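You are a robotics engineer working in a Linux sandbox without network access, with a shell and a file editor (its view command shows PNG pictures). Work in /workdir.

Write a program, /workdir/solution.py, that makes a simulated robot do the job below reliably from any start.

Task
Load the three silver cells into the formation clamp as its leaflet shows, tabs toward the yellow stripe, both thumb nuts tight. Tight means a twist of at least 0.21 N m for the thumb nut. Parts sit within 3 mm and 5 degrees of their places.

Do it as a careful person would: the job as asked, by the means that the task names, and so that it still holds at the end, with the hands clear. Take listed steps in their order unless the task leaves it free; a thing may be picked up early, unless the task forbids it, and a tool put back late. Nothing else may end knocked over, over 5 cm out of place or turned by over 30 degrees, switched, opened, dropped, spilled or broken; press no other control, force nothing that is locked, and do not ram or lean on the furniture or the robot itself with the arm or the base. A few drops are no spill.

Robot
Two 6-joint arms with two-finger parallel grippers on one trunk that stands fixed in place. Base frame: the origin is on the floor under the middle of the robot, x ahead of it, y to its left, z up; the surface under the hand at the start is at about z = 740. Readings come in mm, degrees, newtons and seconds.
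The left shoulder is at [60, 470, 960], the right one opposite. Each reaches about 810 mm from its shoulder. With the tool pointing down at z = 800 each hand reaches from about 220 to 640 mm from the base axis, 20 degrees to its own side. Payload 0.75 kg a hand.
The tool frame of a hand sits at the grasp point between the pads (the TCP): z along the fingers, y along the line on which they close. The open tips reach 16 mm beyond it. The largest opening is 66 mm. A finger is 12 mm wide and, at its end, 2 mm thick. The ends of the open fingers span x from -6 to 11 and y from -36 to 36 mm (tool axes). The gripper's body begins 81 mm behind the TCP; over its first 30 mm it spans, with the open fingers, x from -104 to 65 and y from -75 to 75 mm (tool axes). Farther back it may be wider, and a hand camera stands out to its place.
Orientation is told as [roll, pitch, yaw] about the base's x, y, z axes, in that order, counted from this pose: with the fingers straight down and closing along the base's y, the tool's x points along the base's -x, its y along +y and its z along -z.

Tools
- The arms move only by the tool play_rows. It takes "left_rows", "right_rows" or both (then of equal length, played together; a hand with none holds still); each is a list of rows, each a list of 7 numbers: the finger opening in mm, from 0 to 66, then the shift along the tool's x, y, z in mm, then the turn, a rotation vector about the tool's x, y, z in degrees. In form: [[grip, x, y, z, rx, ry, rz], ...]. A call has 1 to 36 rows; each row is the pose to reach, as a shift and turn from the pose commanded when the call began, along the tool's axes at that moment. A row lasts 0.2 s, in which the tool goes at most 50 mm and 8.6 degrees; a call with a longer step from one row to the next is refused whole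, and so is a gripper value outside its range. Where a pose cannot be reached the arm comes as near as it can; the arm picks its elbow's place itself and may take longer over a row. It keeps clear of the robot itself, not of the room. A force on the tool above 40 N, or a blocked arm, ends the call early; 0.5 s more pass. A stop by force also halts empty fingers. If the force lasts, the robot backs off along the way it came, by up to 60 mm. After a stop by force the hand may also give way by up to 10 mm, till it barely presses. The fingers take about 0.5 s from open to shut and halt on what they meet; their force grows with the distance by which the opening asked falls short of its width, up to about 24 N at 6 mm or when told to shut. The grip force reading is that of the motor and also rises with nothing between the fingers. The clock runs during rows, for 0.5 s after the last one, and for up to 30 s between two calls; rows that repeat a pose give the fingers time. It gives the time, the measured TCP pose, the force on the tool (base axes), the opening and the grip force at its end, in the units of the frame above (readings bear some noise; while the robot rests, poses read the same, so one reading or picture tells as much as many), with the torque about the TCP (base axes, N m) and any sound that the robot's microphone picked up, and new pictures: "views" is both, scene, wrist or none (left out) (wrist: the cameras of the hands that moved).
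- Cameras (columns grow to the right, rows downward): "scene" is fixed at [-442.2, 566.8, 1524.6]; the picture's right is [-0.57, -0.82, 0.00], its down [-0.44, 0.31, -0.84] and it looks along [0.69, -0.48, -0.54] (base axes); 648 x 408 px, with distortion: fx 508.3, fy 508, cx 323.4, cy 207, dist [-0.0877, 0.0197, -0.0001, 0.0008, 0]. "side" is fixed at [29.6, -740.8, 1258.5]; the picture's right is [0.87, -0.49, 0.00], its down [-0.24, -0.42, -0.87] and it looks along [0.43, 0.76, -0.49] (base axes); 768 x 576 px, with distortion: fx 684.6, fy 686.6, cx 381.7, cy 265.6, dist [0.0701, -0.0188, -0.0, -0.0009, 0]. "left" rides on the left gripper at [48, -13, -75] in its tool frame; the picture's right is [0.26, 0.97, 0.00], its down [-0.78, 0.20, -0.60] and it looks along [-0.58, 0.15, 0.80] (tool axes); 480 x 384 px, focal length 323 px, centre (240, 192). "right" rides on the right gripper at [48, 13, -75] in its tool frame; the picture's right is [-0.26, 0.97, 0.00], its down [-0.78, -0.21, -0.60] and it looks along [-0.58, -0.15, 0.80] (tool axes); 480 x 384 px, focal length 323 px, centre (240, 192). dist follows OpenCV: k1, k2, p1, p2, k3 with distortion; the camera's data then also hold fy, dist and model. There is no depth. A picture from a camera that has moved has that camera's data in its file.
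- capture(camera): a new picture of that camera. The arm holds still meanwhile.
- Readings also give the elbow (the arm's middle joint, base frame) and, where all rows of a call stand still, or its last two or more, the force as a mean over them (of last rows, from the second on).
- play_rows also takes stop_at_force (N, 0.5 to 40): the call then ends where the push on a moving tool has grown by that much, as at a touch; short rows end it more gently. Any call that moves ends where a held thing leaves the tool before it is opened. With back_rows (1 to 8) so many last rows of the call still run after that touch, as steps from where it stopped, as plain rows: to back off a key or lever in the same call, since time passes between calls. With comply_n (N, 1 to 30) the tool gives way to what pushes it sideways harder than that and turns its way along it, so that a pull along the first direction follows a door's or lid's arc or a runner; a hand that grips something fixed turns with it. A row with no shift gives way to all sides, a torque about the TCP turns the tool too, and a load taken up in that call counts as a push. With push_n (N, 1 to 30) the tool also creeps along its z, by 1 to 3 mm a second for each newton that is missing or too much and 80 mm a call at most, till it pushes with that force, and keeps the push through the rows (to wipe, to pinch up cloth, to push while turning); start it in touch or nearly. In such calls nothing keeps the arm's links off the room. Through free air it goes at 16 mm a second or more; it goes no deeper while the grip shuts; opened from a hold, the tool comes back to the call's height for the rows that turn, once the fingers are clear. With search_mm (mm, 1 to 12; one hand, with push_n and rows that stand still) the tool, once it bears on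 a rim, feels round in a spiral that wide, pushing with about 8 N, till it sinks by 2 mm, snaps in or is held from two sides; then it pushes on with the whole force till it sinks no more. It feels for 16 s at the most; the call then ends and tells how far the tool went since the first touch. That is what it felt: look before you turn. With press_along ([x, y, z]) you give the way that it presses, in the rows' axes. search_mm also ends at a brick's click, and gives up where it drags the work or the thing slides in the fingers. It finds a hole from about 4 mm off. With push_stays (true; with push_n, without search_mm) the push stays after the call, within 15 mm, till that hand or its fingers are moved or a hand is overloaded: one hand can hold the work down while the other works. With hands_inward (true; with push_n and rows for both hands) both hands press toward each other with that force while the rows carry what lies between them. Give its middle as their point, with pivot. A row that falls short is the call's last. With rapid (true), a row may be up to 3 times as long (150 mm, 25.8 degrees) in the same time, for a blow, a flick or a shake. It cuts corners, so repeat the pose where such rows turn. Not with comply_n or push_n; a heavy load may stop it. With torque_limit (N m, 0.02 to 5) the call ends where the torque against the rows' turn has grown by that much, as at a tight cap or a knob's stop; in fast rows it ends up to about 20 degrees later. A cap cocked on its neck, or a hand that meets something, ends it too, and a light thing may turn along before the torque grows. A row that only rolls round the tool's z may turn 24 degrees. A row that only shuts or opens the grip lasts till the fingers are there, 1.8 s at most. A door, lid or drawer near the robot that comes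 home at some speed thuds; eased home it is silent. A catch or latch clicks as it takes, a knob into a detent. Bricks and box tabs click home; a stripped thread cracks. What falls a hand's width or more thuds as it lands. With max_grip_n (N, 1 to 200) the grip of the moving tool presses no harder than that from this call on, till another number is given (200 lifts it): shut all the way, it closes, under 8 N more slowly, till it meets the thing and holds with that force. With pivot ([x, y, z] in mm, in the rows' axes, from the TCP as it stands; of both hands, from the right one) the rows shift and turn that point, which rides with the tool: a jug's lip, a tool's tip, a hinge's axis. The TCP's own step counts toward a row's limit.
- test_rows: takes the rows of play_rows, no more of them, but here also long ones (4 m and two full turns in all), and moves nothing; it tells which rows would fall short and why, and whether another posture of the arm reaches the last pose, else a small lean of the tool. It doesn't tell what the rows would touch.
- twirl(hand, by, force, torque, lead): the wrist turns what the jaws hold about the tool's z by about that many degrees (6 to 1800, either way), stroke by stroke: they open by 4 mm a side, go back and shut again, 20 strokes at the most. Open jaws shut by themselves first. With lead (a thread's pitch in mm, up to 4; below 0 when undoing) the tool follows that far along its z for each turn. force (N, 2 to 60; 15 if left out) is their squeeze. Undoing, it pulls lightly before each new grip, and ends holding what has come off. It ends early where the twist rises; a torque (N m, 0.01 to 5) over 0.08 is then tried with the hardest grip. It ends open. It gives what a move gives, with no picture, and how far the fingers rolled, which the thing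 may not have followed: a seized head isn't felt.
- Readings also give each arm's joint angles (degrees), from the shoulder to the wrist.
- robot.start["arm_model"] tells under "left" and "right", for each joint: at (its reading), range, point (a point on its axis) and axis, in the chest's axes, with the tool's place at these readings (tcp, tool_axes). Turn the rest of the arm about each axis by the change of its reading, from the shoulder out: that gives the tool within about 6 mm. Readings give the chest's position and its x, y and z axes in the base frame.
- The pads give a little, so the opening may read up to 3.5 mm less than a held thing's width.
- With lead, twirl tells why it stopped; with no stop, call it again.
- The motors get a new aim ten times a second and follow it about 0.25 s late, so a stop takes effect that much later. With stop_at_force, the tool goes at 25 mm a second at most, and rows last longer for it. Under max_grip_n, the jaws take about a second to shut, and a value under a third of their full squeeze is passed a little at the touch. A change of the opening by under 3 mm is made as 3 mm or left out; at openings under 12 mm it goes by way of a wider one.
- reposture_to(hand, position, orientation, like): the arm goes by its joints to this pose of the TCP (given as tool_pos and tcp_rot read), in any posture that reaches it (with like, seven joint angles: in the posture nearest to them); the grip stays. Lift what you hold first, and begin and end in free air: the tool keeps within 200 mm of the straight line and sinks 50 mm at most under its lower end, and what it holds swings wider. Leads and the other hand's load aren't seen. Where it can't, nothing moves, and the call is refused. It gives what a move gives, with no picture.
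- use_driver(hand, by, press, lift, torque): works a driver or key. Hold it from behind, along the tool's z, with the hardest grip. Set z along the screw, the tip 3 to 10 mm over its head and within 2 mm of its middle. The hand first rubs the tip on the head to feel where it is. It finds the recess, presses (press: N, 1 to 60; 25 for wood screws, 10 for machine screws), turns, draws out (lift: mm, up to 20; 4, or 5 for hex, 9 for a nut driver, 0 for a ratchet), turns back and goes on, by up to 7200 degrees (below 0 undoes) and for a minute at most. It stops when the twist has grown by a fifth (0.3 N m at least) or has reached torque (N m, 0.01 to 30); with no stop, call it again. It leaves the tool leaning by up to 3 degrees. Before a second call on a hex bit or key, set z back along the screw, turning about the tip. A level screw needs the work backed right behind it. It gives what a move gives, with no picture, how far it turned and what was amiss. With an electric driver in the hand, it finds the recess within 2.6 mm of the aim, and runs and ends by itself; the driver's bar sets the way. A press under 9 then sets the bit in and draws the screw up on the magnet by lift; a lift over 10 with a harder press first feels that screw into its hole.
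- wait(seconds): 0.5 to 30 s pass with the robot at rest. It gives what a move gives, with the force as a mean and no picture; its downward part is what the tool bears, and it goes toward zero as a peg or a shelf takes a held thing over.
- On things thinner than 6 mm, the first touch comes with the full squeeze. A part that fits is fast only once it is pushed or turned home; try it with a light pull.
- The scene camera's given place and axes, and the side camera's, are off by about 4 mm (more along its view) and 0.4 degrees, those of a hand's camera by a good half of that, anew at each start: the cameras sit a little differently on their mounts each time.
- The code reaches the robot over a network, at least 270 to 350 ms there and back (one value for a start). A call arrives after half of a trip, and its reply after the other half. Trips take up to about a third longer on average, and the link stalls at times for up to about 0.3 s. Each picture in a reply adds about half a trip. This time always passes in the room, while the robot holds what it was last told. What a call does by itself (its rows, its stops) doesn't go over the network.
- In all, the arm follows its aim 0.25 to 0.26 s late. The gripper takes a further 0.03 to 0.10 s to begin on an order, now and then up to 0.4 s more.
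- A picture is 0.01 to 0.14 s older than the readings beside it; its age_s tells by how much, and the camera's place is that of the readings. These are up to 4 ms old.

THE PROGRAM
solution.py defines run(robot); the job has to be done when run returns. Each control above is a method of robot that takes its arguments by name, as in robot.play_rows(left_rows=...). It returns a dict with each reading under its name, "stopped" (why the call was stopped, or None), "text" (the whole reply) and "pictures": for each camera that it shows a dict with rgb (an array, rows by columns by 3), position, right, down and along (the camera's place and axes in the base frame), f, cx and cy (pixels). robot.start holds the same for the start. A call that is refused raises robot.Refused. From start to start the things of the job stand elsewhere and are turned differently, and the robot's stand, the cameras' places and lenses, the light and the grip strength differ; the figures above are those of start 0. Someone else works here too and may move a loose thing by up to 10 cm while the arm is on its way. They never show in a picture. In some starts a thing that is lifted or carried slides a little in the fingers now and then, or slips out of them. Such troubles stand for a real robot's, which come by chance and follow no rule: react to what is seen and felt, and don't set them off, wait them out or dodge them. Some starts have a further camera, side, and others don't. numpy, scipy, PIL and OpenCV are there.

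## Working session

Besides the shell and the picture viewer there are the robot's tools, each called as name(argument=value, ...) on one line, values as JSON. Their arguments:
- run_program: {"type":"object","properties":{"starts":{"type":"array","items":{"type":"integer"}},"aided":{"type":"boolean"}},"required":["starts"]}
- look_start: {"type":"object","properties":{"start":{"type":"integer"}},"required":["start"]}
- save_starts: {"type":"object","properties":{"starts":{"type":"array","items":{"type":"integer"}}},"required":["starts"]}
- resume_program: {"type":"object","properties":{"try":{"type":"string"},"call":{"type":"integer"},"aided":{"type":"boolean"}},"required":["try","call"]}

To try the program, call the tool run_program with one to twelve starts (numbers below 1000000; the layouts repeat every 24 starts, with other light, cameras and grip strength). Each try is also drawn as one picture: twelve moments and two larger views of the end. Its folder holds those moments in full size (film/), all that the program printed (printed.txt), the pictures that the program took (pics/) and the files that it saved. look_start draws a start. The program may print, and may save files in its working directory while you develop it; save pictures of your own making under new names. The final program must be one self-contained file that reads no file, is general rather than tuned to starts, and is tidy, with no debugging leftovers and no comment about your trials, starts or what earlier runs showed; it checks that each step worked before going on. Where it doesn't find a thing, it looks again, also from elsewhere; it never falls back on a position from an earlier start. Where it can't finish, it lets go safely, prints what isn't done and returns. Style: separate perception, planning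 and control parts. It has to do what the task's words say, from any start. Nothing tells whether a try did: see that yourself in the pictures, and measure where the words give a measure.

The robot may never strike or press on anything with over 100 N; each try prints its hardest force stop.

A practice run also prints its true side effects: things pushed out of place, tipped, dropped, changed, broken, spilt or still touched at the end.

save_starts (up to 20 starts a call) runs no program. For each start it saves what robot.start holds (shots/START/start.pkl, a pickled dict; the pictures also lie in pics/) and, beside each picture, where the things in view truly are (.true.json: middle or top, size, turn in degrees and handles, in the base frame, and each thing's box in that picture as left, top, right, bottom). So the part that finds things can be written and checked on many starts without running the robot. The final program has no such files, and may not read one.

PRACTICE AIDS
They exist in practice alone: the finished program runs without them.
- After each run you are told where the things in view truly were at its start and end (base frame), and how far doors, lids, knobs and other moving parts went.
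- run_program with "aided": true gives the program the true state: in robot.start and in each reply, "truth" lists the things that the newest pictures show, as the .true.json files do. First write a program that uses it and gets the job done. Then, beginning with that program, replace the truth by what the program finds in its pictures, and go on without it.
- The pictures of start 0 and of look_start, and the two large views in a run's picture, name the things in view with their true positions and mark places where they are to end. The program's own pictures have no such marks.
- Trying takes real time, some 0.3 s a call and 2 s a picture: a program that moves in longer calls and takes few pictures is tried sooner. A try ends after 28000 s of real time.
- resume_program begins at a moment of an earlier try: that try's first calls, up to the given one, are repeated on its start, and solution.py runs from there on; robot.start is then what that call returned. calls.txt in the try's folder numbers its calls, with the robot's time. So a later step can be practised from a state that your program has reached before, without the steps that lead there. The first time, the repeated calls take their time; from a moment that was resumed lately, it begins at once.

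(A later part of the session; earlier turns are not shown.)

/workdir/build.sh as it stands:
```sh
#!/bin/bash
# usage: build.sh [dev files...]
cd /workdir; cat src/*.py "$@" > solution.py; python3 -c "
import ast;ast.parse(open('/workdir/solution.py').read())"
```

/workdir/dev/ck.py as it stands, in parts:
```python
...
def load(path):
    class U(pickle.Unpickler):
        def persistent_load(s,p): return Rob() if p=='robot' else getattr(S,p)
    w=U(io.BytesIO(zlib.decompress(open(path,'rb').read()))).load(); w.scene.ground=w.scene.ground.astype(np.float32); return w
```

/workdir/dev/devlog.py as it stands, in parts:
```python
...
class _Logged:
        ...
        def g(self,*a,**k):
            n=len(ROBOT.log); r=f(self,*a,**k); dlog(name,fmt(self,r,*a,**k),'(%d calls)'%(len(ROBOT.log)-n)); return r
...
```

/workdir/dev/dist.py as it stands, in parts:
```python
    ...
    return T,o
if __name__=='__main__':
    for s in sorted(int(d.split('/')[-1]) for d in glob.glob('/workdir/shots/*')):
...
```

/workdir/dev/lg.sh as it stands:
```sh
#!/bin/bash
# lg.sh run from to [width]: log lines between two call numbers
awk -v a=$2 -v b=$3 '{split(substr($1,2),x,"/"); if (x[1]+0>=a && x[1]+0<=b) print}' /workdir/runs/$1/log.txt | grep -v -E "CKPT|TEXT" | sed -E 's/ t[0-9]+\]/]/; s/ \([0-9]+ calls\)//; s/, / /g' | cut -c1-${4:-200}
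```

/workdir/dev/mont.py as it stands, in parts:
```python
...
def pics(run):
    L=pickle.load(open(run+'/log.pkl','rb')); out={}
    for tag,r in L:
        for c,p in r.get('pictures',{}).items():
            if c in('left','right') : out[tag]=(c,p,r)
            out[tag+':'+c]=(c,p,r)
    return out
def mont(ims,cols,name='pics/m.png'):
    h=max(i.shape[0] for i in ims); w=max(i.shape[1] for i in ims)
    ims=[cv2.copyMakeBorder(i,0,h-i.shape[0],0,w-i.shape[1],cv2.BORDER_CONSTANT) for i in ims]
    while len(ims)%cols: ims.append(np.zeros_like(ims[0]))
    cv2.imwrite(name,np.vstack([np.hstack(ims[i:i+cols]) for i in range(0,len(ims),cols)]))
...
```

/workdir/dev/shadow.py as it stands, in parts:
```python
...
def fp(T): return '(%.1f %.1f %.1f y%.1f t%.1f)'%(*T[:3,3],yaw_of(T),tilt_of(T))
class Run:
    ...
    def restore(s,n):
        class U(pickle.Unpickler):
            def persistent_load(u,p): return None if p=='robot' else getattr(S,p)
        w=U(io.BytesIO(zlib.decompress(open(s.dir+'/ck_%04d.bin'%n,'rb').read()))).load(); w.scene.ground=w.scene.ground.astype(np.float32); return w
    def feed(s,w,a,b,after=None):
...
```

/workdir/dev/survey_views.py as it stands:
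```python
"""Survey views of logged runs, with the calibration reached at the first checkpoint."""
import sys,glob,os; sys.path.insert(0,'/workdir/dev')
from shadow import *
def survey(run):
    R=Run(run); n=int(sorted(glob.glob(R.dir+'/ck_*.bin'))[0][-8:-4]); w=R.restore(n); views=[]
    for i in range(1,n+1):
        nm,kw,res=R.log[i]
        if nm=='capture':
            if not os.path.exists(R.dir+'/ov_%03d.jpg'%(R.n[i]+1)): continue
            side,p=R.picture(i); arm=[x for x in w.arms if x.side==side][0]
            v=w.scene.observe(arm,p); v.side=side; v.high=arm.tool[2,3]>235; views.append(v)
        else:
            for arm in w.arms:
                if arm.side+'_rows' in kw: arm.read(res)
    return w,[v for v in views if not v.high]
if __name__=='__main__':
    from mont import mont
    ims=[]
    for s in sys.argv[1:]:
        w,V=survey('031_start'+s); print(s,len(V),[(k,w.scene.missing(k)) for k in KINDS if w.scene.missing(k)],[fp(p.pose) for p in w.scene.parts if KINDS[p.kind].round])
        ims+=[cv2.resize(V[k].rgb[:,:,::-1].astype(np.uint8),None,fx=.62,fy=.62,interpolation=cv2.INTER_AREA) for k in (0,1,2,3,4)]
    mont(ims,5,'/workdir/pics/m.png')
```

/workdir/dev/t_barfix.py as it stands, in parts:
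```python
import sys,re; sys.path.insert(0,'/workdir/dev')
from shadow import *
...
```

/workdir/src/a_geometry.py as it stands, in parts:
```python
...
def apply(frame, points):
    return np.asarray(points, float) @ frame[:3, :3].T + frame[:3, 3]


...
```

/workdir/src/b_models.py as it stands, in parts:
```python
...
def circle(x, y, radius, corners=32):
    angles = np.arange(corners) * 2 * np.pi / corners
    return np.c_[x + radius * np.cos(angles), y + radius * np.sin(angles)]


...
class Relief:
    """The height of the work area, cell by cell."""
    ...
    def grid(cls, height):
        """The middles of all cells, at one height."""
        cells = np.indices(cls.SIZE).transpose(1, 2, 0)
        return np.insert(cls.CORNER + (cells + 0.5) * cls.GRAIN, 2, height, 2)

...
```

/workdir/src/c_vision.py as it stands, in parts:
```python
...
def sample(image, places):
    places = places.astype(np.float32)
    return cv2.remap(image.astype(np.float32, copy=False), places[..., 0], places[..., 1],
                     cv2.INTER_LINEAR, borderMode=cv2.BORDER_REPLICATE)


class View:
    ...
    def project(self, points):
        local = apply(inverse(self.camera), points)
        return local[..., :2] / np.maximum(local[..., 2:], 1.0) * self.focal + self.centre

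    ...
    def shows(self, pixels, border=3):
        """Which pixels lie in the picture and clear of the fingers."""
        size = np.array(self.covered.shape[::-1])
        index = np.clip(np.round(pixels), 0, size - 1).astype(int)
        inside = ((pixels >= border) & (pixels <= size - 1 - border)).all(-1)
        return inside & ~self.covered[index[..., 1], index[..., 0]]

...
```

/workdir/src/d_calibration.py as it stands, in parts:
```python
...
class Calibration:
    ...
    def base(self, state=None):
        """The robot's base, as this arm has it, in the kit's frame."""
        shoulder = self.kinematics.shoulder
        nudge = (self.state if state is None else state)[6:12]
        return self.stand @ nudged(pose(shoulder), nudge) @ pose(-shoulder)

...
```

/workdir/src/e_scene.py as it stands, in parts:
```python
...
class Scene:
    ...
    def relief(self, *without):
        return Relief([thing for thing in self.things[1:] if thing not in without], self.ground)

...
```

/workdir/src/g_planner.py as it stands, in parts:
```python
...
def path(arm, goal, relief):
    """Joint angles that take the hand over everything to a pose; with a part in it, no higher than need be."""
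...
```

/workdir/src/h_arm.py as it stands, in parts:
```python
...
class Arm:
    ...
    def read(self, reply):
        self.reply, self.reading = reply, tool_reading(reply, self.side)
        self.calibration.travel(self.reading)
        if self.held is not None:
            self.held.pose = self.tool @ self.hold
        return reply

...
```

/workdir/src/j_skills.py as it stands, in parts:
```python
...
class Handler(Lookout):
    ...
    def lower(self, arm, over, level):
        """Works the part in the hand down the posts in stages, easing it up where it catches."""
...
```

```bash
cd /workdir && ./build.sh && cat > dev/t_shirt.py <<'E'
import sys; sys.path.insert(0,'/workdir/dev')
from shadow import *
import matplotlib; matplotlib.use('Agg'); import matplotlib.pyplot as plt
fig,ax=plt.subplots(1,2,figsize=(16,8))
for a,(run,n) in zip(ax,(('034_start50',374),('034_start48',287))):
    R=Run(run); w=R.restore(n); sc=w.scene
    print([(p.kind,fp(p.pose)) for p in sc.parts if not p.placed])
    h=sc.relief().heights; g=Relief.grid(0)
    im=a.imshow(h[70:280,20:240],origin='lower',extent=(g[0,20,1],g[0,239,1],g[70,0,0],g[279,0,0]),vmin=-8,vmax=100,cmap='turbo'); a.set_title(run)
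    for arm in w.arms: print(arm.side,apply(arm.calibration.base(),arm.kinematics.shoulder))
plt.colorbar(im); plt.tight_layout(); plt.savefig('/workdir/pics/m.png',dpi=80)
E
python3 dev/t_shirt.py
```

```text
Traceback (most recent call last):
  File "/workdir/dev/t_shirt.py", line 3, in <module>
    import matplotlib; matplotlib.use('Agg'); import matplotlib.pyplot as plt
    ^^^^^^^^^^^^^^^^^
ModuleNotFoundError: No module named 'matplotlib'
```

```bash
cd /workdir && cat > dev/t_shirt.py <<'E'
import sys; sys.path.insert(0,'/workdir/dev')
from shadow import *
def hmap(h,title=''):
    c=cv2.applyColorMap(np.clip((h[70:280,20:240]+8)/108*255,0,255).astype(np.uint8),cv2.COLORMAP_TURBO)
    c=cv2.resize(c,None,fx=3,fy=3,interpolation=cv2.INTER_NEAREST)
    for x in range(-200,200,50):
        r=int(((x+360)/2-70)*3); cv2.line(c,(0,r),(12,r),(255,255,255)); cv2.putText(c,str(x),(14,r+4),0,.4,(255,255,255))
    for y in range(-650,-220,50):
        r=int(((y+700)/2-20)*3); cv2.line(c,(r,0),(r,12),(255,255,255)); cv2.putText(c,str(y),(r-14,26),0,.4,(255,255,255))
    cv2.putText(c,title,(60,620),0,.6,(255,255,255)); return c
if __name__=='__main__':
  ims=[]
  for run,n in (('034_start50',374),('034_start48',287)):
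    R=Run(run); w=R.restore(n); sc=w.scene
    print([(p.kind,fp(p.pose)) for p in sc.parts if not p.placed])
    ims.append(hmap(sc.relief().heights,run))
    for arm in w.arms: print(arm.side,apply(arm.calibration.base(),arm.kinematics.shoulder))
  cv2.imwrite('/workdir/pics/m.png',np.hstack(ims))
E
python3 dev/t_shirt.py
```

```text
[('bar', '(-140.6 -20.6 -0.3 y170.9 t0.2)'), ('nut', '(-29.1 -278.2 -0.2 y-58.0 t0.1)'), ('nut', '(129.1 -267.9 -0.1 y-6.4 t0.0)'), ('spring', '(-89.3 -375.7 -8.9 y-20.6 t0.0)')]
right [-431.49 -345.37  210.13]
left [-422.85  605.17  211.57]
[('bar', '(-145.7 -0.2 -0.2 y179.9 t0.1)'), ('nut', '(144.4 -257.3 -0.0 y-8.1 t0.0)'), ('nut', '(34.4 -323.9 -7.5 y-71.0 t36.9)'), ('spring', '(-82.9 -388.1 -9.0 y-13.9 t0.0)')]
right [-423.31 -436.83  213.12]
left [-425.42  500.88  211.45]
```

View /workdir/pics/m.png

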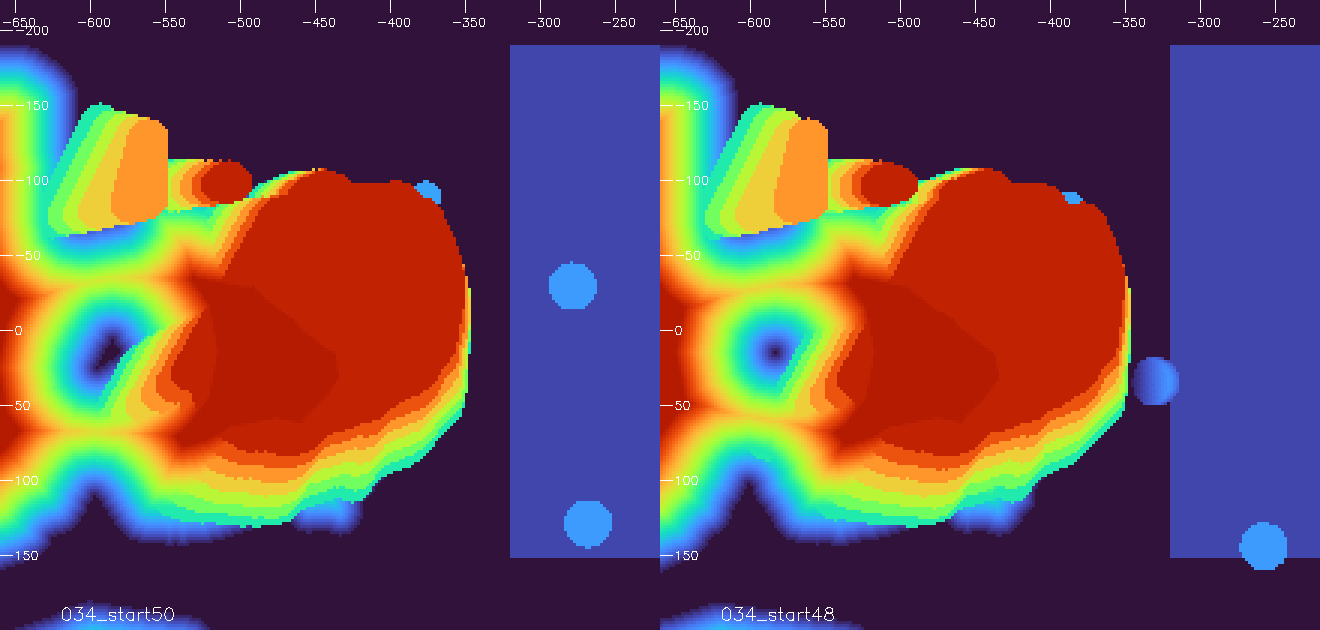

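```bash
cd /workdir && cat dev/mont.py dev/ov.py; python3 - <<'E'
import sys; sys.path.insert(0,'/workdir/dev')
from shadow import *
from mont import mont
ims=[]
R=Run('034_start50')
for k in (1,4,5,6): ims.append(cv2.imread(R.pics[k]))
for k in (127,128,129,130,131,132): ims.append(cv2.imread(R.pics[k]))
R=Run('034_start48')
for k in (1,5): ims.append(cv2.imread(R.pics[k]))
mont(ims,4,'/workdir/pics/m.png')
E
```

```text
import pickle,sys,cv2,numpy as np
def pics(run):
    L=pickle.load(open(run+'/log.pkl','rb')); out={}
    for tag,r in L:
        for c,p in r.get('pictures',{}).items():
            if c in('left','right') : out[tag]=(c,p,r)
            out[tag+':'+c]=(c,p,r)
    return out
def mont(ims,cols,name='pics/m.png'):
    h=max(i.shape[0] for i in ims); w=max(i.shape[1] for i in ims)
    ims=[cv2.copyMakeBorder(i,0,h-i.shape[0],0,w-i.shape[1],cv2.BORDER_CONSTANT) for i in ims]
    while len(ims)%cols: ims.append(np.zeros_like(ims[0]))
    cv2.imwrite(name,np.vstack([np.hstack(ims[i:i+cols]) for i in range(0,len(ims),cols)]))
if __name__=='__main__':
    P=pics(sys.argv[1]); cols=int(sys.argv[2]); k=float(sys.argv[3]); ims=[]
    for t in sys.argv[4:]:
        im=cv2.resize(np.ascontiguousarray(P[t][1]['rgb'][:,:,::-1]),None,fx=k,fy=k,interpolation=cv2.INTER_CUBIC)
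        cv2.putText(im,t,(4,16),0,0.55,(0,255,255),1); ims.append(im)
    mont(ims,cols)
def scatter(x,y,w=240,h=220,t=''):
    im=np.full((h,w,3),255,np.uint8); x=np.asarray(x);y=np.asarray(y); a=np.abs(x).max()*1.05; b=np.abs(y).max()*1.05
    cv2.line(im,(w//2,0),(w//2,h),(200,200,200)); cv2.line(im,(0,h//2),(w,h//2),(200,200,200)); cv2.rectangle(im,(0,0),(w-1,h-1),(0,0,0))
    for u,v in zip(x,y): cv2.circle(im,(int(w/2*(1+u/a)),int(h/2*(1-v/b))),2,(200,0,0),-1)
    cv2.putText(im,'%s x%.2f y%.2f'%(t,a,b),(3,12),0,.4,(0,0,0)); return im
import sys,glob,cv2; sys.path.insert(0,'/workdir/dev')
from mont import mont
run,cols,k=sys.argv[1],int(sys.argv[2]),float(sys.argv[3]); ims=[]
for n in sys.argv[4:]:
    im=cv2.resize(cv2.imread('%s/ov_%03d.jpg'%(run,int(n))),None,fx=k,fy=k,interpolation=cv2.INTER_AREA); cv2.putText(im,n,(4,18),0,.6,(0,255,255),2); ims.append(im)
mont(ims,cols,'/workdir/pics/m.png')
```

View /workdir/pics/m.png

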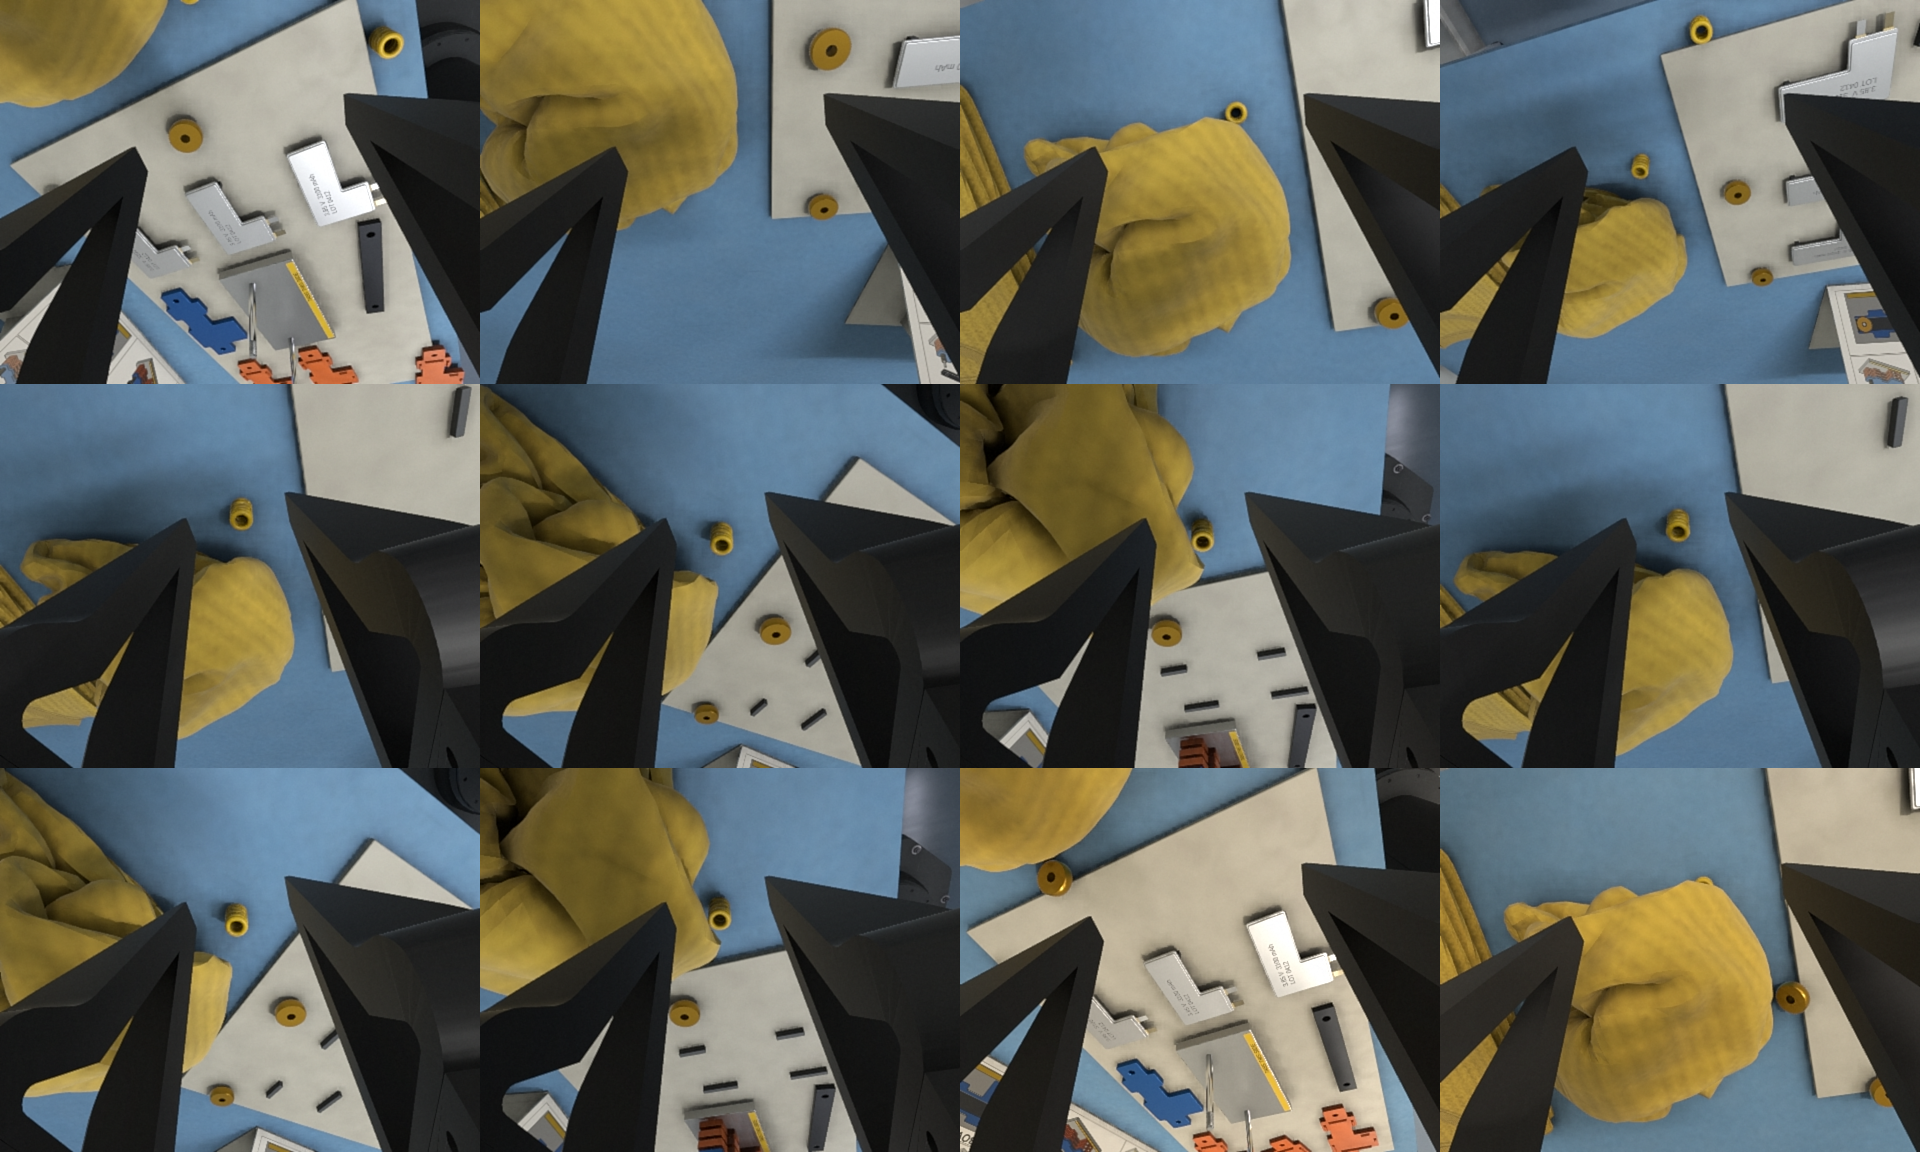

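```bash
cd /workdir && python3 - <<'E'
import json,glob
for f in glob.glob('shots/1010/*.true.json')+glob.glob('shots/1010/pics/*.true.json'):
    d=json.load(open(f))
    L=d if isinstance(d,list) else d.get('things',d)
    for t in L:
        if 'shirt' in str(t.get('name','')).lower(): print(f,t)
E
cat > dev/t_shirt2.py <<'E'
import sys; sys.path.insert(0,'/workdir/dev')
from survey_views import *
w,V=survey('034_start50'); V=V[:6]
R=Run('034_start50'); w=R.restore(374)
R.feed(w,374,387,lambda i,a,v:V.append(v))
print(len(V),[v.camera[:3,3].round() for v in V])
pickle.dump(V,open('/workdir/cache/shirt50.pkl','wb'))
g=np.mgrid[-140:60:1,-480:-320:1].transpose(1,2,0).astype(float); ims=[]
for z in range(-8,88,8):
    P=np.insert(g,2,z,2); occ=np.ones(g.shape[:2],bool)
    for v in V:
        px=v.project(P); y=((v.blue<-0.3)|(v.light<-1.6)).astype(np.float32)
        occ&=~(v.shows(px)&(sample(y,px)<.5))
    im=np.dstack([occ*255]*3).astype(np.uint8); im=cv2.resize(im,None,fx=2,fy=2,interpolation=0)
    for x,y in ((-83,-387),(-88,-372),(32,-327)): cv2.circle(im,((y+480)*2,(x+140)*2),18,(0,0,255))
    cv2.putText(im,'z=%d'%z,(5,15),0,.5,(0,255,255)); ims.append(im)
from mont import mont; mont(ims,4,'/workdir/pics/m.png')
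E
python3 dev/t_shirt2.py
```

```text
shots/1010/pics/000_side.true.json {'name': 'work t-shirt', 'centre': [484.0, -594.0, 786.0], 'corners': [[383.0, -688.0, 754.0], [578.0, -674.0, 745.0], [601.0, -548.0, 749.0], [398.0, -507.0, 810.0]], 'top_z': 881.0, 'own_corners': [[442.0, -691.0, 742.0], [460.0, -660.0, 741.0], [523.0, -691.0, 770.0], [510.0, -689.0, 744.0]], 'lies_open': 0.12, 'neck': [506.0, -535.0, 819.0], 'box': [604, 397, 805, 584]}
shots/1010/pics/000_scene.true.json {'name': 'work t-shirt', 'centre': [484.0, -594.0, 786.0], 'corners': [[383.0, -688.0, 754.0], [578.0, -674.0, 745.0], [601.0, -548.0, 749.0], [398.0, -507.0, 810.0]], 'top_z': 881.0, 'own_corners': [[442.0, -691.0, 742.0], [460.0, -660.0, 741.0], [523.0, -691.0, 770.0], [510.0, -689.0, 744.0]], 'lies_open': 0.12, 'neck': [506.0, -535.0, 819.0], 'box': [139, 323, 250, 426]}
shots/1010/pics/000_right.true.json {'name': 'work t-shirt', 'centre': [484.0, -594.0, 786.0], 'corners': [[383.0, -688.0, 754.0], [578.0, -674.0, 745.0], [601.0, -548.0, 749.0], [398.0, -507.0, 810.0]], 'top_z': 881.0, 'own_corners': [[442.0, -691.0, 742.0], [460.0, -660.0, 741.0], [523.0, -691.0, 770.0], [510.0, -689.0, 744.0]], 'lies_open': 0.12, 'neck': [506.0, -535.0, 819.0], 'box': [0, 106, 87, 259]}
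shots/1010/pics/000_left.true.json {'name': 'work t-shirt', 'centre': [484.0, -594.0, 786.0], 'corners': [[383.0, -688.0, 754.0], [578.0, -674.0, 745.0], [601.0, -548.0, 749.0], [398.0, -507.0, 810.0]], 'top_z': 881.0, 'own_corners': [[442.0, -691.0, 742.0], [460.0, -660.0, 741.0], [523.0, -691.0, 770.0], [510.0, -689.0, 744.0]], 'lies_open': 0.12, 'neck': [506.0, -535.0, 819.0]}
12 [array([-133., -378.,  265.]), array([-238., -118.,  264.]), array([ -9., -82., 274.]), array([-100., -356.,  270.]), array([-106., -377.,  287.]), array([-261., -287.,  299.]), array([-208., -344.,  239.]), array([-198., -439.,  231.]), array([-119., -497.,  231.]), array([-207., -342.,  233.]), array([-198., -435.,  232.]), array([-120., -492.,  232.])]
```

View /workdir/pics/m.png

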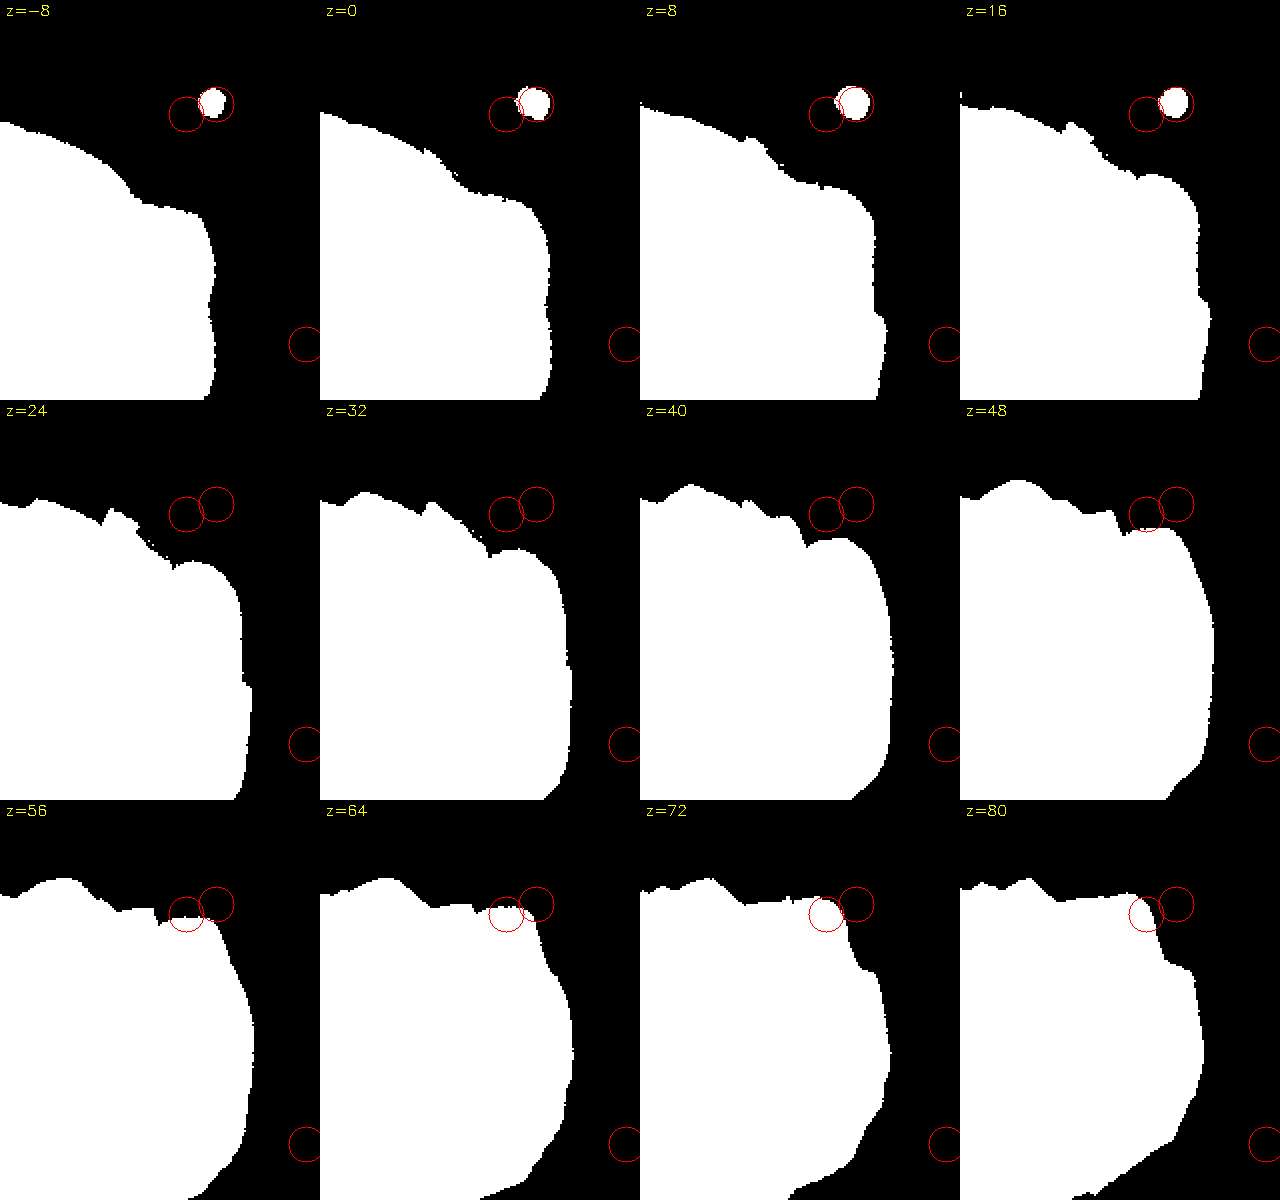

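```bash
cd /workdir && grep -n -E "look|discover|SETBACK|plan" runs/034_start48/log.txt | awk -F: '$1>0' | sed -n '1,16p' | cut -c1-330; dev/lg.sh 034_start48 285 420 230 | grep -E "look|discover|SETBACK|plan" | head -70
```

```text
1:[4/1 t0] look r (-167 -83 305) corr -1.9 2.2 0.6 boa 188/190 bas 364/470 | bas(0.4 0.5 0.0 y-0.3 t0.0)
2:[6/2 t0] look r (-106 -335 176) corr 0.6 -2.1 -1.7 boa 165/177 bas 384/507 | bas(0.5 -0.4 -0.0 y0.0 t0.0)
3:[8/3 t0] look r (-197 -134 170) corr -2.2 -1.2 -0.2 boa 123/137 bas 161/201 | bas(0.2 0.0 -0.1 y-0.1 t0.0)
4:[10/4 t0] look r (-21 -127 181) corr 0.5 -0.2 0.3 boa 80/80 | 
5:[12/5 t0] look r (-50 -359 178) corr 0.2 0.4 0.0 boa 43/52 | 
6:[14/6 t0] look r (-93 -391 185) corr 0.3 -0.2 -0.1 boa 48/53 | 
7:[16/7 t0] look r (-214 -299 208) corr -1.5 0.4 -0.3 boa 103/113 | 
8:[19/8 t0] look l (-170 144 305) corr 1.2 -1.5 3.0 boa 171/178 bas 353/446 | bas(0.1 -0.1 -0.1 y-0.1 t0.0)
9:[21/9 t0] look l (-91 334 177) corr -1.1 1.0 0.3 boa 153/166 bas 377/513 | bas(0.2 0.4 -0.1 y-0.0 t0.0)
10:[23/10 t0] look l (-206 41 179) corr -0.8 -1.2 1.6 boa 121/138 bas 269/346 | bas(-0.4 0.4 -0.1 y-0.0 t0.0)
11:[25/11 t0] look l (-19 118 182) corr 0.5 0.8 0.6 boa 73/84 bas 18/21 | 
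12:[27/12 t0] look l (-193 257 209) corr -1.2 -0.5 -0.0 boa 100/111 | 
13:[28/12 t68] discover 25.1s carrier(-116.6 215.8 -0.3 y-0.0 t0.0) 718/823 carrier(-31.0 277.1 -0.2 y-167.6 t0.1) 586/689 carrier(100.6 215.6 -0.1 y-0.1 t0.1) 588/694 cell(-120.8 -175.3 6.2 y0.0 t0.1) 673/750 cell(-12.0 -175.3 6.3 y-0.1 t0.0) 583/732 cell(96.7 -175.2 6.3 y0.0 t0.0) 479/528 plate(112.4 -0.2 0.1 y0.0 t0.0) 604/76
15:[28/12 t68] plan === carrier left grip(-37, 30, 4.5) lean 20 skew 0 cost 5.8 final True (100.6 215.6 -0.1 y-0.1 t0.1) -> (-0.2 -0.0 15.0 y-0.0 t0.0) (0 calls)
16:[31/13 t0] look l (64 248 36) corr 1.6 0.2 -1.0 car 125/135 car 115/116 | 
18:[33/14 t0] look l (63 248 13) corr -0.0 -0.0 -0.2 car 65/82 car 78/80 | 
[287/94] look l (1 67 94) corr 0.0 -0.1 0.2 boa 23/23 bas 149/185 car 23/25 pla 103/108 bar 25/35 spr 47/47 | bas(0.1 -0.8 -0.3 y0.0 t0.1) pla(0.1 -0.9 51.6 y-0.3 t0.2)
[291/95] look r (-158 -370 139) corr -0.2 -0.1 -0.3 nut 24/25 | 
[293/96] look r (-148 -429 139) corr 0.7 0.9 -0.0 boa 71/92 nut 89/93 nut 7/93 | 
[293/96] discover 1.1s spring(-82.4 -386.7 -9.0 y11.5 t0.0) 68/68
[295/97] look r (-102 -462 142) corr -0.3 0.6 -0.0 boa 6/18 bas 108/186 car 34/43 bar 93/109 spr 20/68 | bas(0.2 -0.8 -0.3 y0.0 t0.1) car(0.8 0.0 15.2 y0.0 t0.1)
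[295/97] discover 0.0s 
[297/98] look r (-40 -307 139) corr 0.6 0.2 -0.3 boa 40/43 spr 23/36 | 
[299/99] look r (-32 -364 143) corr 0.3 -1.1 0.4 boa 57/64 nut 88/93 | 
[301/100] look r (16 -398 140) corr -0.1 1.1 0.1 boa 44/65 bas 47/110 car 28/32 pla 23/76 spr 0/47 | bas(0.3 -0.8 -0.3 y-0.0 t0.1) car(0.8 0.2 15.2 y-0.0 t0.1)
[301/100] discover 0.0s 
[301/100] discover 4.0s nut(32.7 -324.8 -5.6 y-56.1 t33.1) 181/279
[304/101] look r (68 -344 41) corr 1.0 1.3 -0.5 nut 42/55 | 
[304/101] discover 0.9s 
[306/102] look r (-155 -368 145) corr 0.1 -0.1 -0.0 nut 20/22 | 
[308/103] look r (-149 -427 140) corr 0.3 0.5 0.1 boa 75/95 nut 90/93 nut 15/93 | 
[308/103] discover 1.2s spring(-82.6 -386.8 -9.0 y-19.0 t0.0) 64/68
[310/104] look r (-101 -462 142) corr -0.2 0.2 0.1 boa 2/18 bas 111/185 car 34/43 bar 92/107 spr 26/68 | bas(0.3 -0.7 -0.3 y-0.1 t0.1) car(0.9 0.2 15.2 y-0.0 t0.1)
[310/104] discover 0.0s 
[312/105] look r (-44 -305 139) corr 0.4 0.3 -0.2 boa 41/44 spr 33/44 | 
[314/106] look r (-30 -365 142) corr 0.0 -0.9 0.1 boa 56/62 nut 90/93 | 
[316/107] look r (14 -400 140) corr -0.0 1.0 0.1 boa 47/63 bas 45/108 car 27/34 pla 22/71 spr 0/66 | bas(0.3 -0.7 -0.3 y0.0 t0.1) car(0.8 0.5 15.3 y0.0 t0.1)
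[316/107] discover 0.0s 
[316/107] discover 4.6s nut(32.3 -324.3 -4.2 y-61.1 t37.6) 183/279
[319/108] look r (68 -350 47) corr 0.6 0.8 -0.2 nut 47/54 | 
[321/109] look r (50 -334 43) corr 0.1 -0.1 -0.0 boa 21/21 nut 88/93 | 
[321/109] discover 2.5s 
[323/110] look r (-157 -369 145) corr 0.0 -0.0 -0.0 nut 22/22 | 
[325/111] look r (-149 -427 140) corr 0.1 0.4 0.1 boa 72/93 nut 90/93 nut 9/93 | 
[325/111] discover 1.2s spring(-82.5 -386.5 -9.0 y-14.2 t0.0) 63/68
[327/112] look r (-100 -461 141) corr -0.3 0.5 0.1 boa 4/18 bas 101/178 car 34/42 bar 84/99 spr 32/68 | bas(0.4 -0.6 -0.3 y-0.0 t0.1) car(0.8 0.5 15.3 y0.0 t0.1)
[327/112] discover 0.0s 
[329/113] look r (-43 -305 139) corr 0.4 0.3 -0.4 boa 41/44 spr 28/42 | 
[331/114] look r (-30 -365 143) corr 0.0 -0.9 0.0 boa 53/63 nut 91/93 | 
[333/115] look r (14 -401 140) corr -0.1 0.6 0.2 boa 46/63 bas 43/109 car 24/34 pla 21/72 spr 0/65 | bas(0.4 -0.6 -0.3 y-0.0 t0.1)
[333/115] discover 0.0s 
[333/115] discover 2.7s spring(21.8 -332.2 0.8 y100.6 t90.0) 108/190
[335/116] look r (-156 -367 144) corr 0.1 -0.0 0.0 spr 2/21 | 
[337/117] look r (-149 -429 140) corr 0.2 0.5 0.2 boa 74/95 nut 87/93 spr 0/68 | 
[337/117] discover 1.2s spring(-82.6 -386.6 -9.0 y-18.4 t0.0) 63/68
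[339/118] look r (-101 -462 141) corr -0.3 0.2 0.1 boa 5/18 bas 111/189 car 34/44 bar 100/115 spr 29/68 | bas(0.5 -0.6 -0.3 y-0.0 t0.1) car(0.8 0.6 15.3 y0.0 t0.1)
[339/118] discover 0.0s 
[341/119] look r (-53 -315 140) corr 0.3 0.5 -0.2 boa 41/44 spr 56/68 | 
[343/120] look r (-45 -372 140) corr 0.0 -0.9 -0.1 boa 54/69 nut 91/93 | 
[345/121] look r (3 -407 141) corr -0.2 0.6 0.3 boa 38/58 bas 55/139 car 33/40 pla 23/68 spr 0/68 | bas(0.5 -0.6 -0.3 y-0.0 t0.1) car(1.0 0.7 15.3 y-0.0 t0.1)
[345/121] discover 0.0s 
[345/121] discover 2.7s nut(33.5 -324.7 -6.4 y-66.9 t28.8) 164/279
[347/122] look r (-156 -368 144) corr 0.1 -0.1 0.1 nut 21/22 | 
[349/123] look r (-149 -428 140) corr 0.1 0.4 0.3 boa 73/94 nut 89/93 nut 15/93 | 
[349/123] discover 1.2s spring(-82.6 -386.7 -9.0 y-14.2 t0.0) 68/68
[351/124] look r (-101 -463 142) corr -0.3 -0.4 -0.3 boa 4/18 bas 108/184 car 36/42 bar 105/119 spr 28/68 | bas(0.6 -0.5 -0.3 y-0.1 t0.1) car(1.0 0.7 15.3 y-0.0 t0.1)
[351/124] discover 0.0s 
[353/125] look r (-41 -306 140) corr 0.4 0.3 -0.2 boa 41/44 spr 24/37 | 
[355/126] look r (-30 -365 142) corr -0.0 -1.0 -0.1 boa 54/63 nut 90/93 | 
[357/127] look r (14 -399 140) corr -0.1 0.7 0.1 boa 46/64 bas 59/112 car 29/34 pla 27/81 spr 0/56 | bas(0.5 -0.4 -0.3 y0.0 t0.1) car(0.9 0.9 15.3 y0.1 t0.1) pla(0.6 -0.5 51.6 y-0.3 t0.2)
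[357/127] discover 0.0s 
[357/127] discover 2.5s nut(32.3 -324.2 -4.0 y-59.5 t37.7) 189/279
[359/128] look r (-155 -368 144) corr -0.0 -0.1 -0.1 nut 22/22 | 
[361/129] look r (-149 -428 140) corr 0.1 0.3 0.3 boa 74/94 nut 88/93 nut 13/93 | 
[361/129] discover 1.2s spring(-82.6 -387.0 -9.0 y-11.1 t0.0) 67/68
[363/130] look r (-101 -462 143) corr -0.1 -0.1 0.2 boa 4/18 bas 110/189 car 37/45 bar 98/112 spr 29/68 | bas(0.6 -0.4 -0.3 y-0.0 t0.1) car(0.9 0.9 15.3 y0.1 t0.1)
[363/130] discover 0.0s 
[365/131] look r (-44 -306 139) corr 0.1 0.1 -0.3 boa 41/44 spr 32/45 | 
[367/132] look r (-31 -364 142) corr 0.0 -0.9 -0.0 boa 54/62 nut 91/93 | 
[369/133] look r (14 -400 140) corr -0.0 0.5 0.2 boa 45/64 bas 52/110 car 24/33 pla 26/75 spr 0/55 | bas(0.6 -0.3 -0.3 y-0.1 t0.1) pla(0.6 -0.5 51.6 y-0.4 t0.2)
[369/133] discover 0.0s 
[369/133] discover 4.7s nut(32.4 -324.3 -4.3 y-60.9 t37.4) 190/279
[372/134] look r (69 -352 48) corr 0.8 0.5 -0.4 nut 50/54 | 
[374/135] look r (51 -334 42) corr 0.0 -0.1 0.0 boa 20/20 nut 89/93 | 
[374/135] discover 2.5s 
[376/136] look r (-155 -369 144) corr -0.0 -0.2 -0.1  | 
```

```bash
cd /workdir && python3 - <<'E'
import glob,re
for d in sorted(glob.glob('runs/03[134]_*')):
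    L=open(d+'/log.txt').read().split('\n'); plan=''
    for i,l in enumerate(L):
        if 'plan ===' in l: plan=l
        if 'SETBACK' in l and 'slipped' in l:
            nxt=[x for x in L[i:i+60] if 'discover' in x and '(' in x][:1]
            prev=[x for x in L[max(0,i-6):i] if ' look ' in x][-1:]
            print(d[5:],re.sub(r' \(0 calls\)|cost \S+|plan === |skew 0 | t0\]','',plan)[:150],'\n      last',prev and prev[0][:40],'=>',nxt and nxt[0][:90])
E
python3 - <<'E'
import sys; sys.path.insert(0,'/workdir/dev')
from shadow import *
R=Run('034_start56'); w=R.restore(28) if glob.glob(R.dir+'/ck_0028.bin') else R.restore(int(sorted(glob.glob(R.dir+'/ck_*'))[0][-8:-4])); print(w.arms[0].kinematics.limits)
E
```

```text
031_start25 [580/195 spring right grip(0, 0, 14) lean 16  final True (-86.8 -90.5 -0.9 y-43.9 t0.4) -> (0.1 69.8 59.5 y-44.9 t0.0) (71 calls) 
      last [620/212 t0] look r (22 92 80) corr 0.1  => [625/213 t0] discover 0.3s spring(88.4 132.7 8.7 y33.0 t85.7) 19/60
031_start27 [317/111 plate right grip(0, -12.0, 4.5) lean 20  final True (-108.2 -12.3 -0.6 y-0.4 t0.9) -> (0.6 -0.8 51.5 y0.4 t0.0) 
      last [] => [328/114 t0] discover 0.5s plate(-108.9 -13.9 -0.3 y0.2 t0.6) 169/169
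031_start31 [415/141 spring right grip(0, 0, 14) lean 0  final True (-14.0 -335.2 -8.3 y142.7 t0.2) -> (0.5 -69.4 59.5 y0.2 t0.0) 
      last [] => [436/146 t0] discover 0.4s spring(-82.5 -352.7 -0.3 y111.6 t91.0) 78/116
031_start31 [861/244 t1888] nut right grip(0, 0, 9.5) lean 0  final True (-99.0 -52.9 -0.8 y-152.8 t1.0) -> (0.5 -70.6 99.0 y0.4 t0.0) 
      last [871/247 t0] look r (-100 -54 32) corr 0 => [875/248 t0] discover 0.2s nut(-105.6 -58.5 0.0 y-12.3 t0.0) 92/93
031_start32 [223/74 carrier left grip(-37, 30, 4.5) lean 16  final True (-150.4 139.0 0.1 y-59.2 t0.6) -> (-0.4 -0.3 39.0 y-0.2 t0.0) 
      last [] => [239/77 t0] discover 0.5s carrier(-150.8 142.5 0.4 y-58.3 t0.2) 172/186
031_start34 [106/43 carrier left grip(-37, 30, 4.5) lean 20  final True (-116.5 215.6 -0.1 y0.0 t0.2) -> (0.6 -0.1 27.0 y-0.2 t0.0) 
      last [118/46 t0] look l (-153 244 31) corr 0. => [122/47 t0] discover 0.7s carrier(-167.1 239.4 -0.1 y4.6 t0.0) 147/154
031_start34 [678/197 t1427] nut right grip(0, 0, 9.5) lean 24  final True (-65.9 -322.0 -2.2 y-24.5 t44.0) -> (0.5 -70.1 99.0 y-149.9 t0.0) 
      last [] => []
031_start35 [146/54 carrier left grip(-37, 30, 4.5) lean 20  final True (13.9 241.8 -0.0 y-1.6 t0.4) -> (-0.5 -0.1 39.0 y0.0 t0.0) 
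      last [158/57 t0] look l (-21 275 29) corr 0.0 => [166/60 t0] discover 0.5s carrier(46.9 143.3 1.1 y22.2 t0.8) 180/333
033_start38 [486/151 t1134] nut right grip(0, 0, 9.5) lean 32  final True (107.4 -322.2 -1.2 y-8.7 t44.7) -> (0.5 -69.8 99.0 y105.2 t0.0) 
      last [] => []
033_start44 [529/159 t1165] nut right grip(0, 0, 9.5) lean 16  final True (159.0 -246.5 -6.5 y116.9 t9.6) -> (-1.5 -70.8 99.0 y89.7 t0.0) 
      last [] => []
033_start45 [206/72 plate right grip(0, -72, 4.5) lean 32 skew 8  final False (112.2 0.1 0.1 y0.1 t0.1) -> (-39.0 153.0 0.0 y-60.0 t0.0) 
      last [224/75 t0] look r (113 -71 29) corr -0. => [228/76 t0] discover 1.0s plate(64.7 -69.0 10.6 y-35.8 t9.7) 121/124
033_start45 [587/158 t1325] nut right grip(0, 0, 9.5) lean 8  final True (146.6 -301.8 -0.1 y142.0 t0.0) -> (0.5 -70.6 99.0 y-149.6 t0.0) 
      last [876/195 t0] look r (-2 -69 94) corr 0.2 => []
033_start45 [587/158 t1325] nut right grip(0, 0, 9.5) lean 8  final True (146.6 -301.8 -0.1 y142.0 t0.0) -> (0.5 -70.6 99.0 y-149.6 t0.0) 
      last [896/200 t0] look r (1 -71 98) corr 0.1  => []
033_start45 [587/158 t1325] nut right grip(0, 0, 9.5) lean 8  final True (146.6 -301.8 -0.1 y142.0 t0.0) -> (0.5 -70.6 99.0 y-149.6 t0.0) 
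      last [934/210 t0] look r (-8 -72 98) corr -0. => []
033_start47 [217/75 carrier left grip(-37, 30, 4.5) lean 12  final False (100.5 215.9 -0.0 y0.1 t0.3) -> (-137.0 139.0 0.0 y-75.0 t0.0) 
      last [229/78 t0] look l (61 247 22) corr 0.0  => [233/79 t0] discover 2.4s carrier(59.0 285.5 -0.1 y51.1 t0.0) 144/153
033_start47 [642/188 t1416] nut right grip(0, 0, 9.5) lean 0  final True (144.1 -397.2 -8.0 y137.5 t0.0) -> (-1.2 -70.9 99.0 y-0.1 t0.0) 
      last [654/191 t0] look r (138 -397 15) corr - => [658/192 t0] discover 0.9s nut(77.4 -272.1 0.0 y-14.5 t0.0) 74/93
034_start57 [137/47 carrier right grip(0, -12.0, 4.5) lean 12  final True (-135.7 152.9 -0.1 y-59.9 t0.1) -> (-0.3 0.0 27.0 y-0.0 t0.0) 
      last [150/50 t0] look r (-146 147 27) corr -0 => [154/51 t0] discover 1.0s carrier(-120.3 115.9 -0.0 y-80.2 t0.0) 159/183
034_start58 [215/76 plate right grip(0, -72, 4.5) lean 28 skew 8  final False (112.2 -0.5 0.1 y-0.1 t0.1) -> (-123.0 97.0 0.0 y0.0 t0.0) 
      last [229/79 t0] look r (108 -72 21) corr -0. => []
[[-175.    175.  ]
 [-104.     70.  ]
 [  17.24  178.  ]
 [-175.    175.  ]
 [-105.    126.  ]
 [-175.    175.  ]]
```

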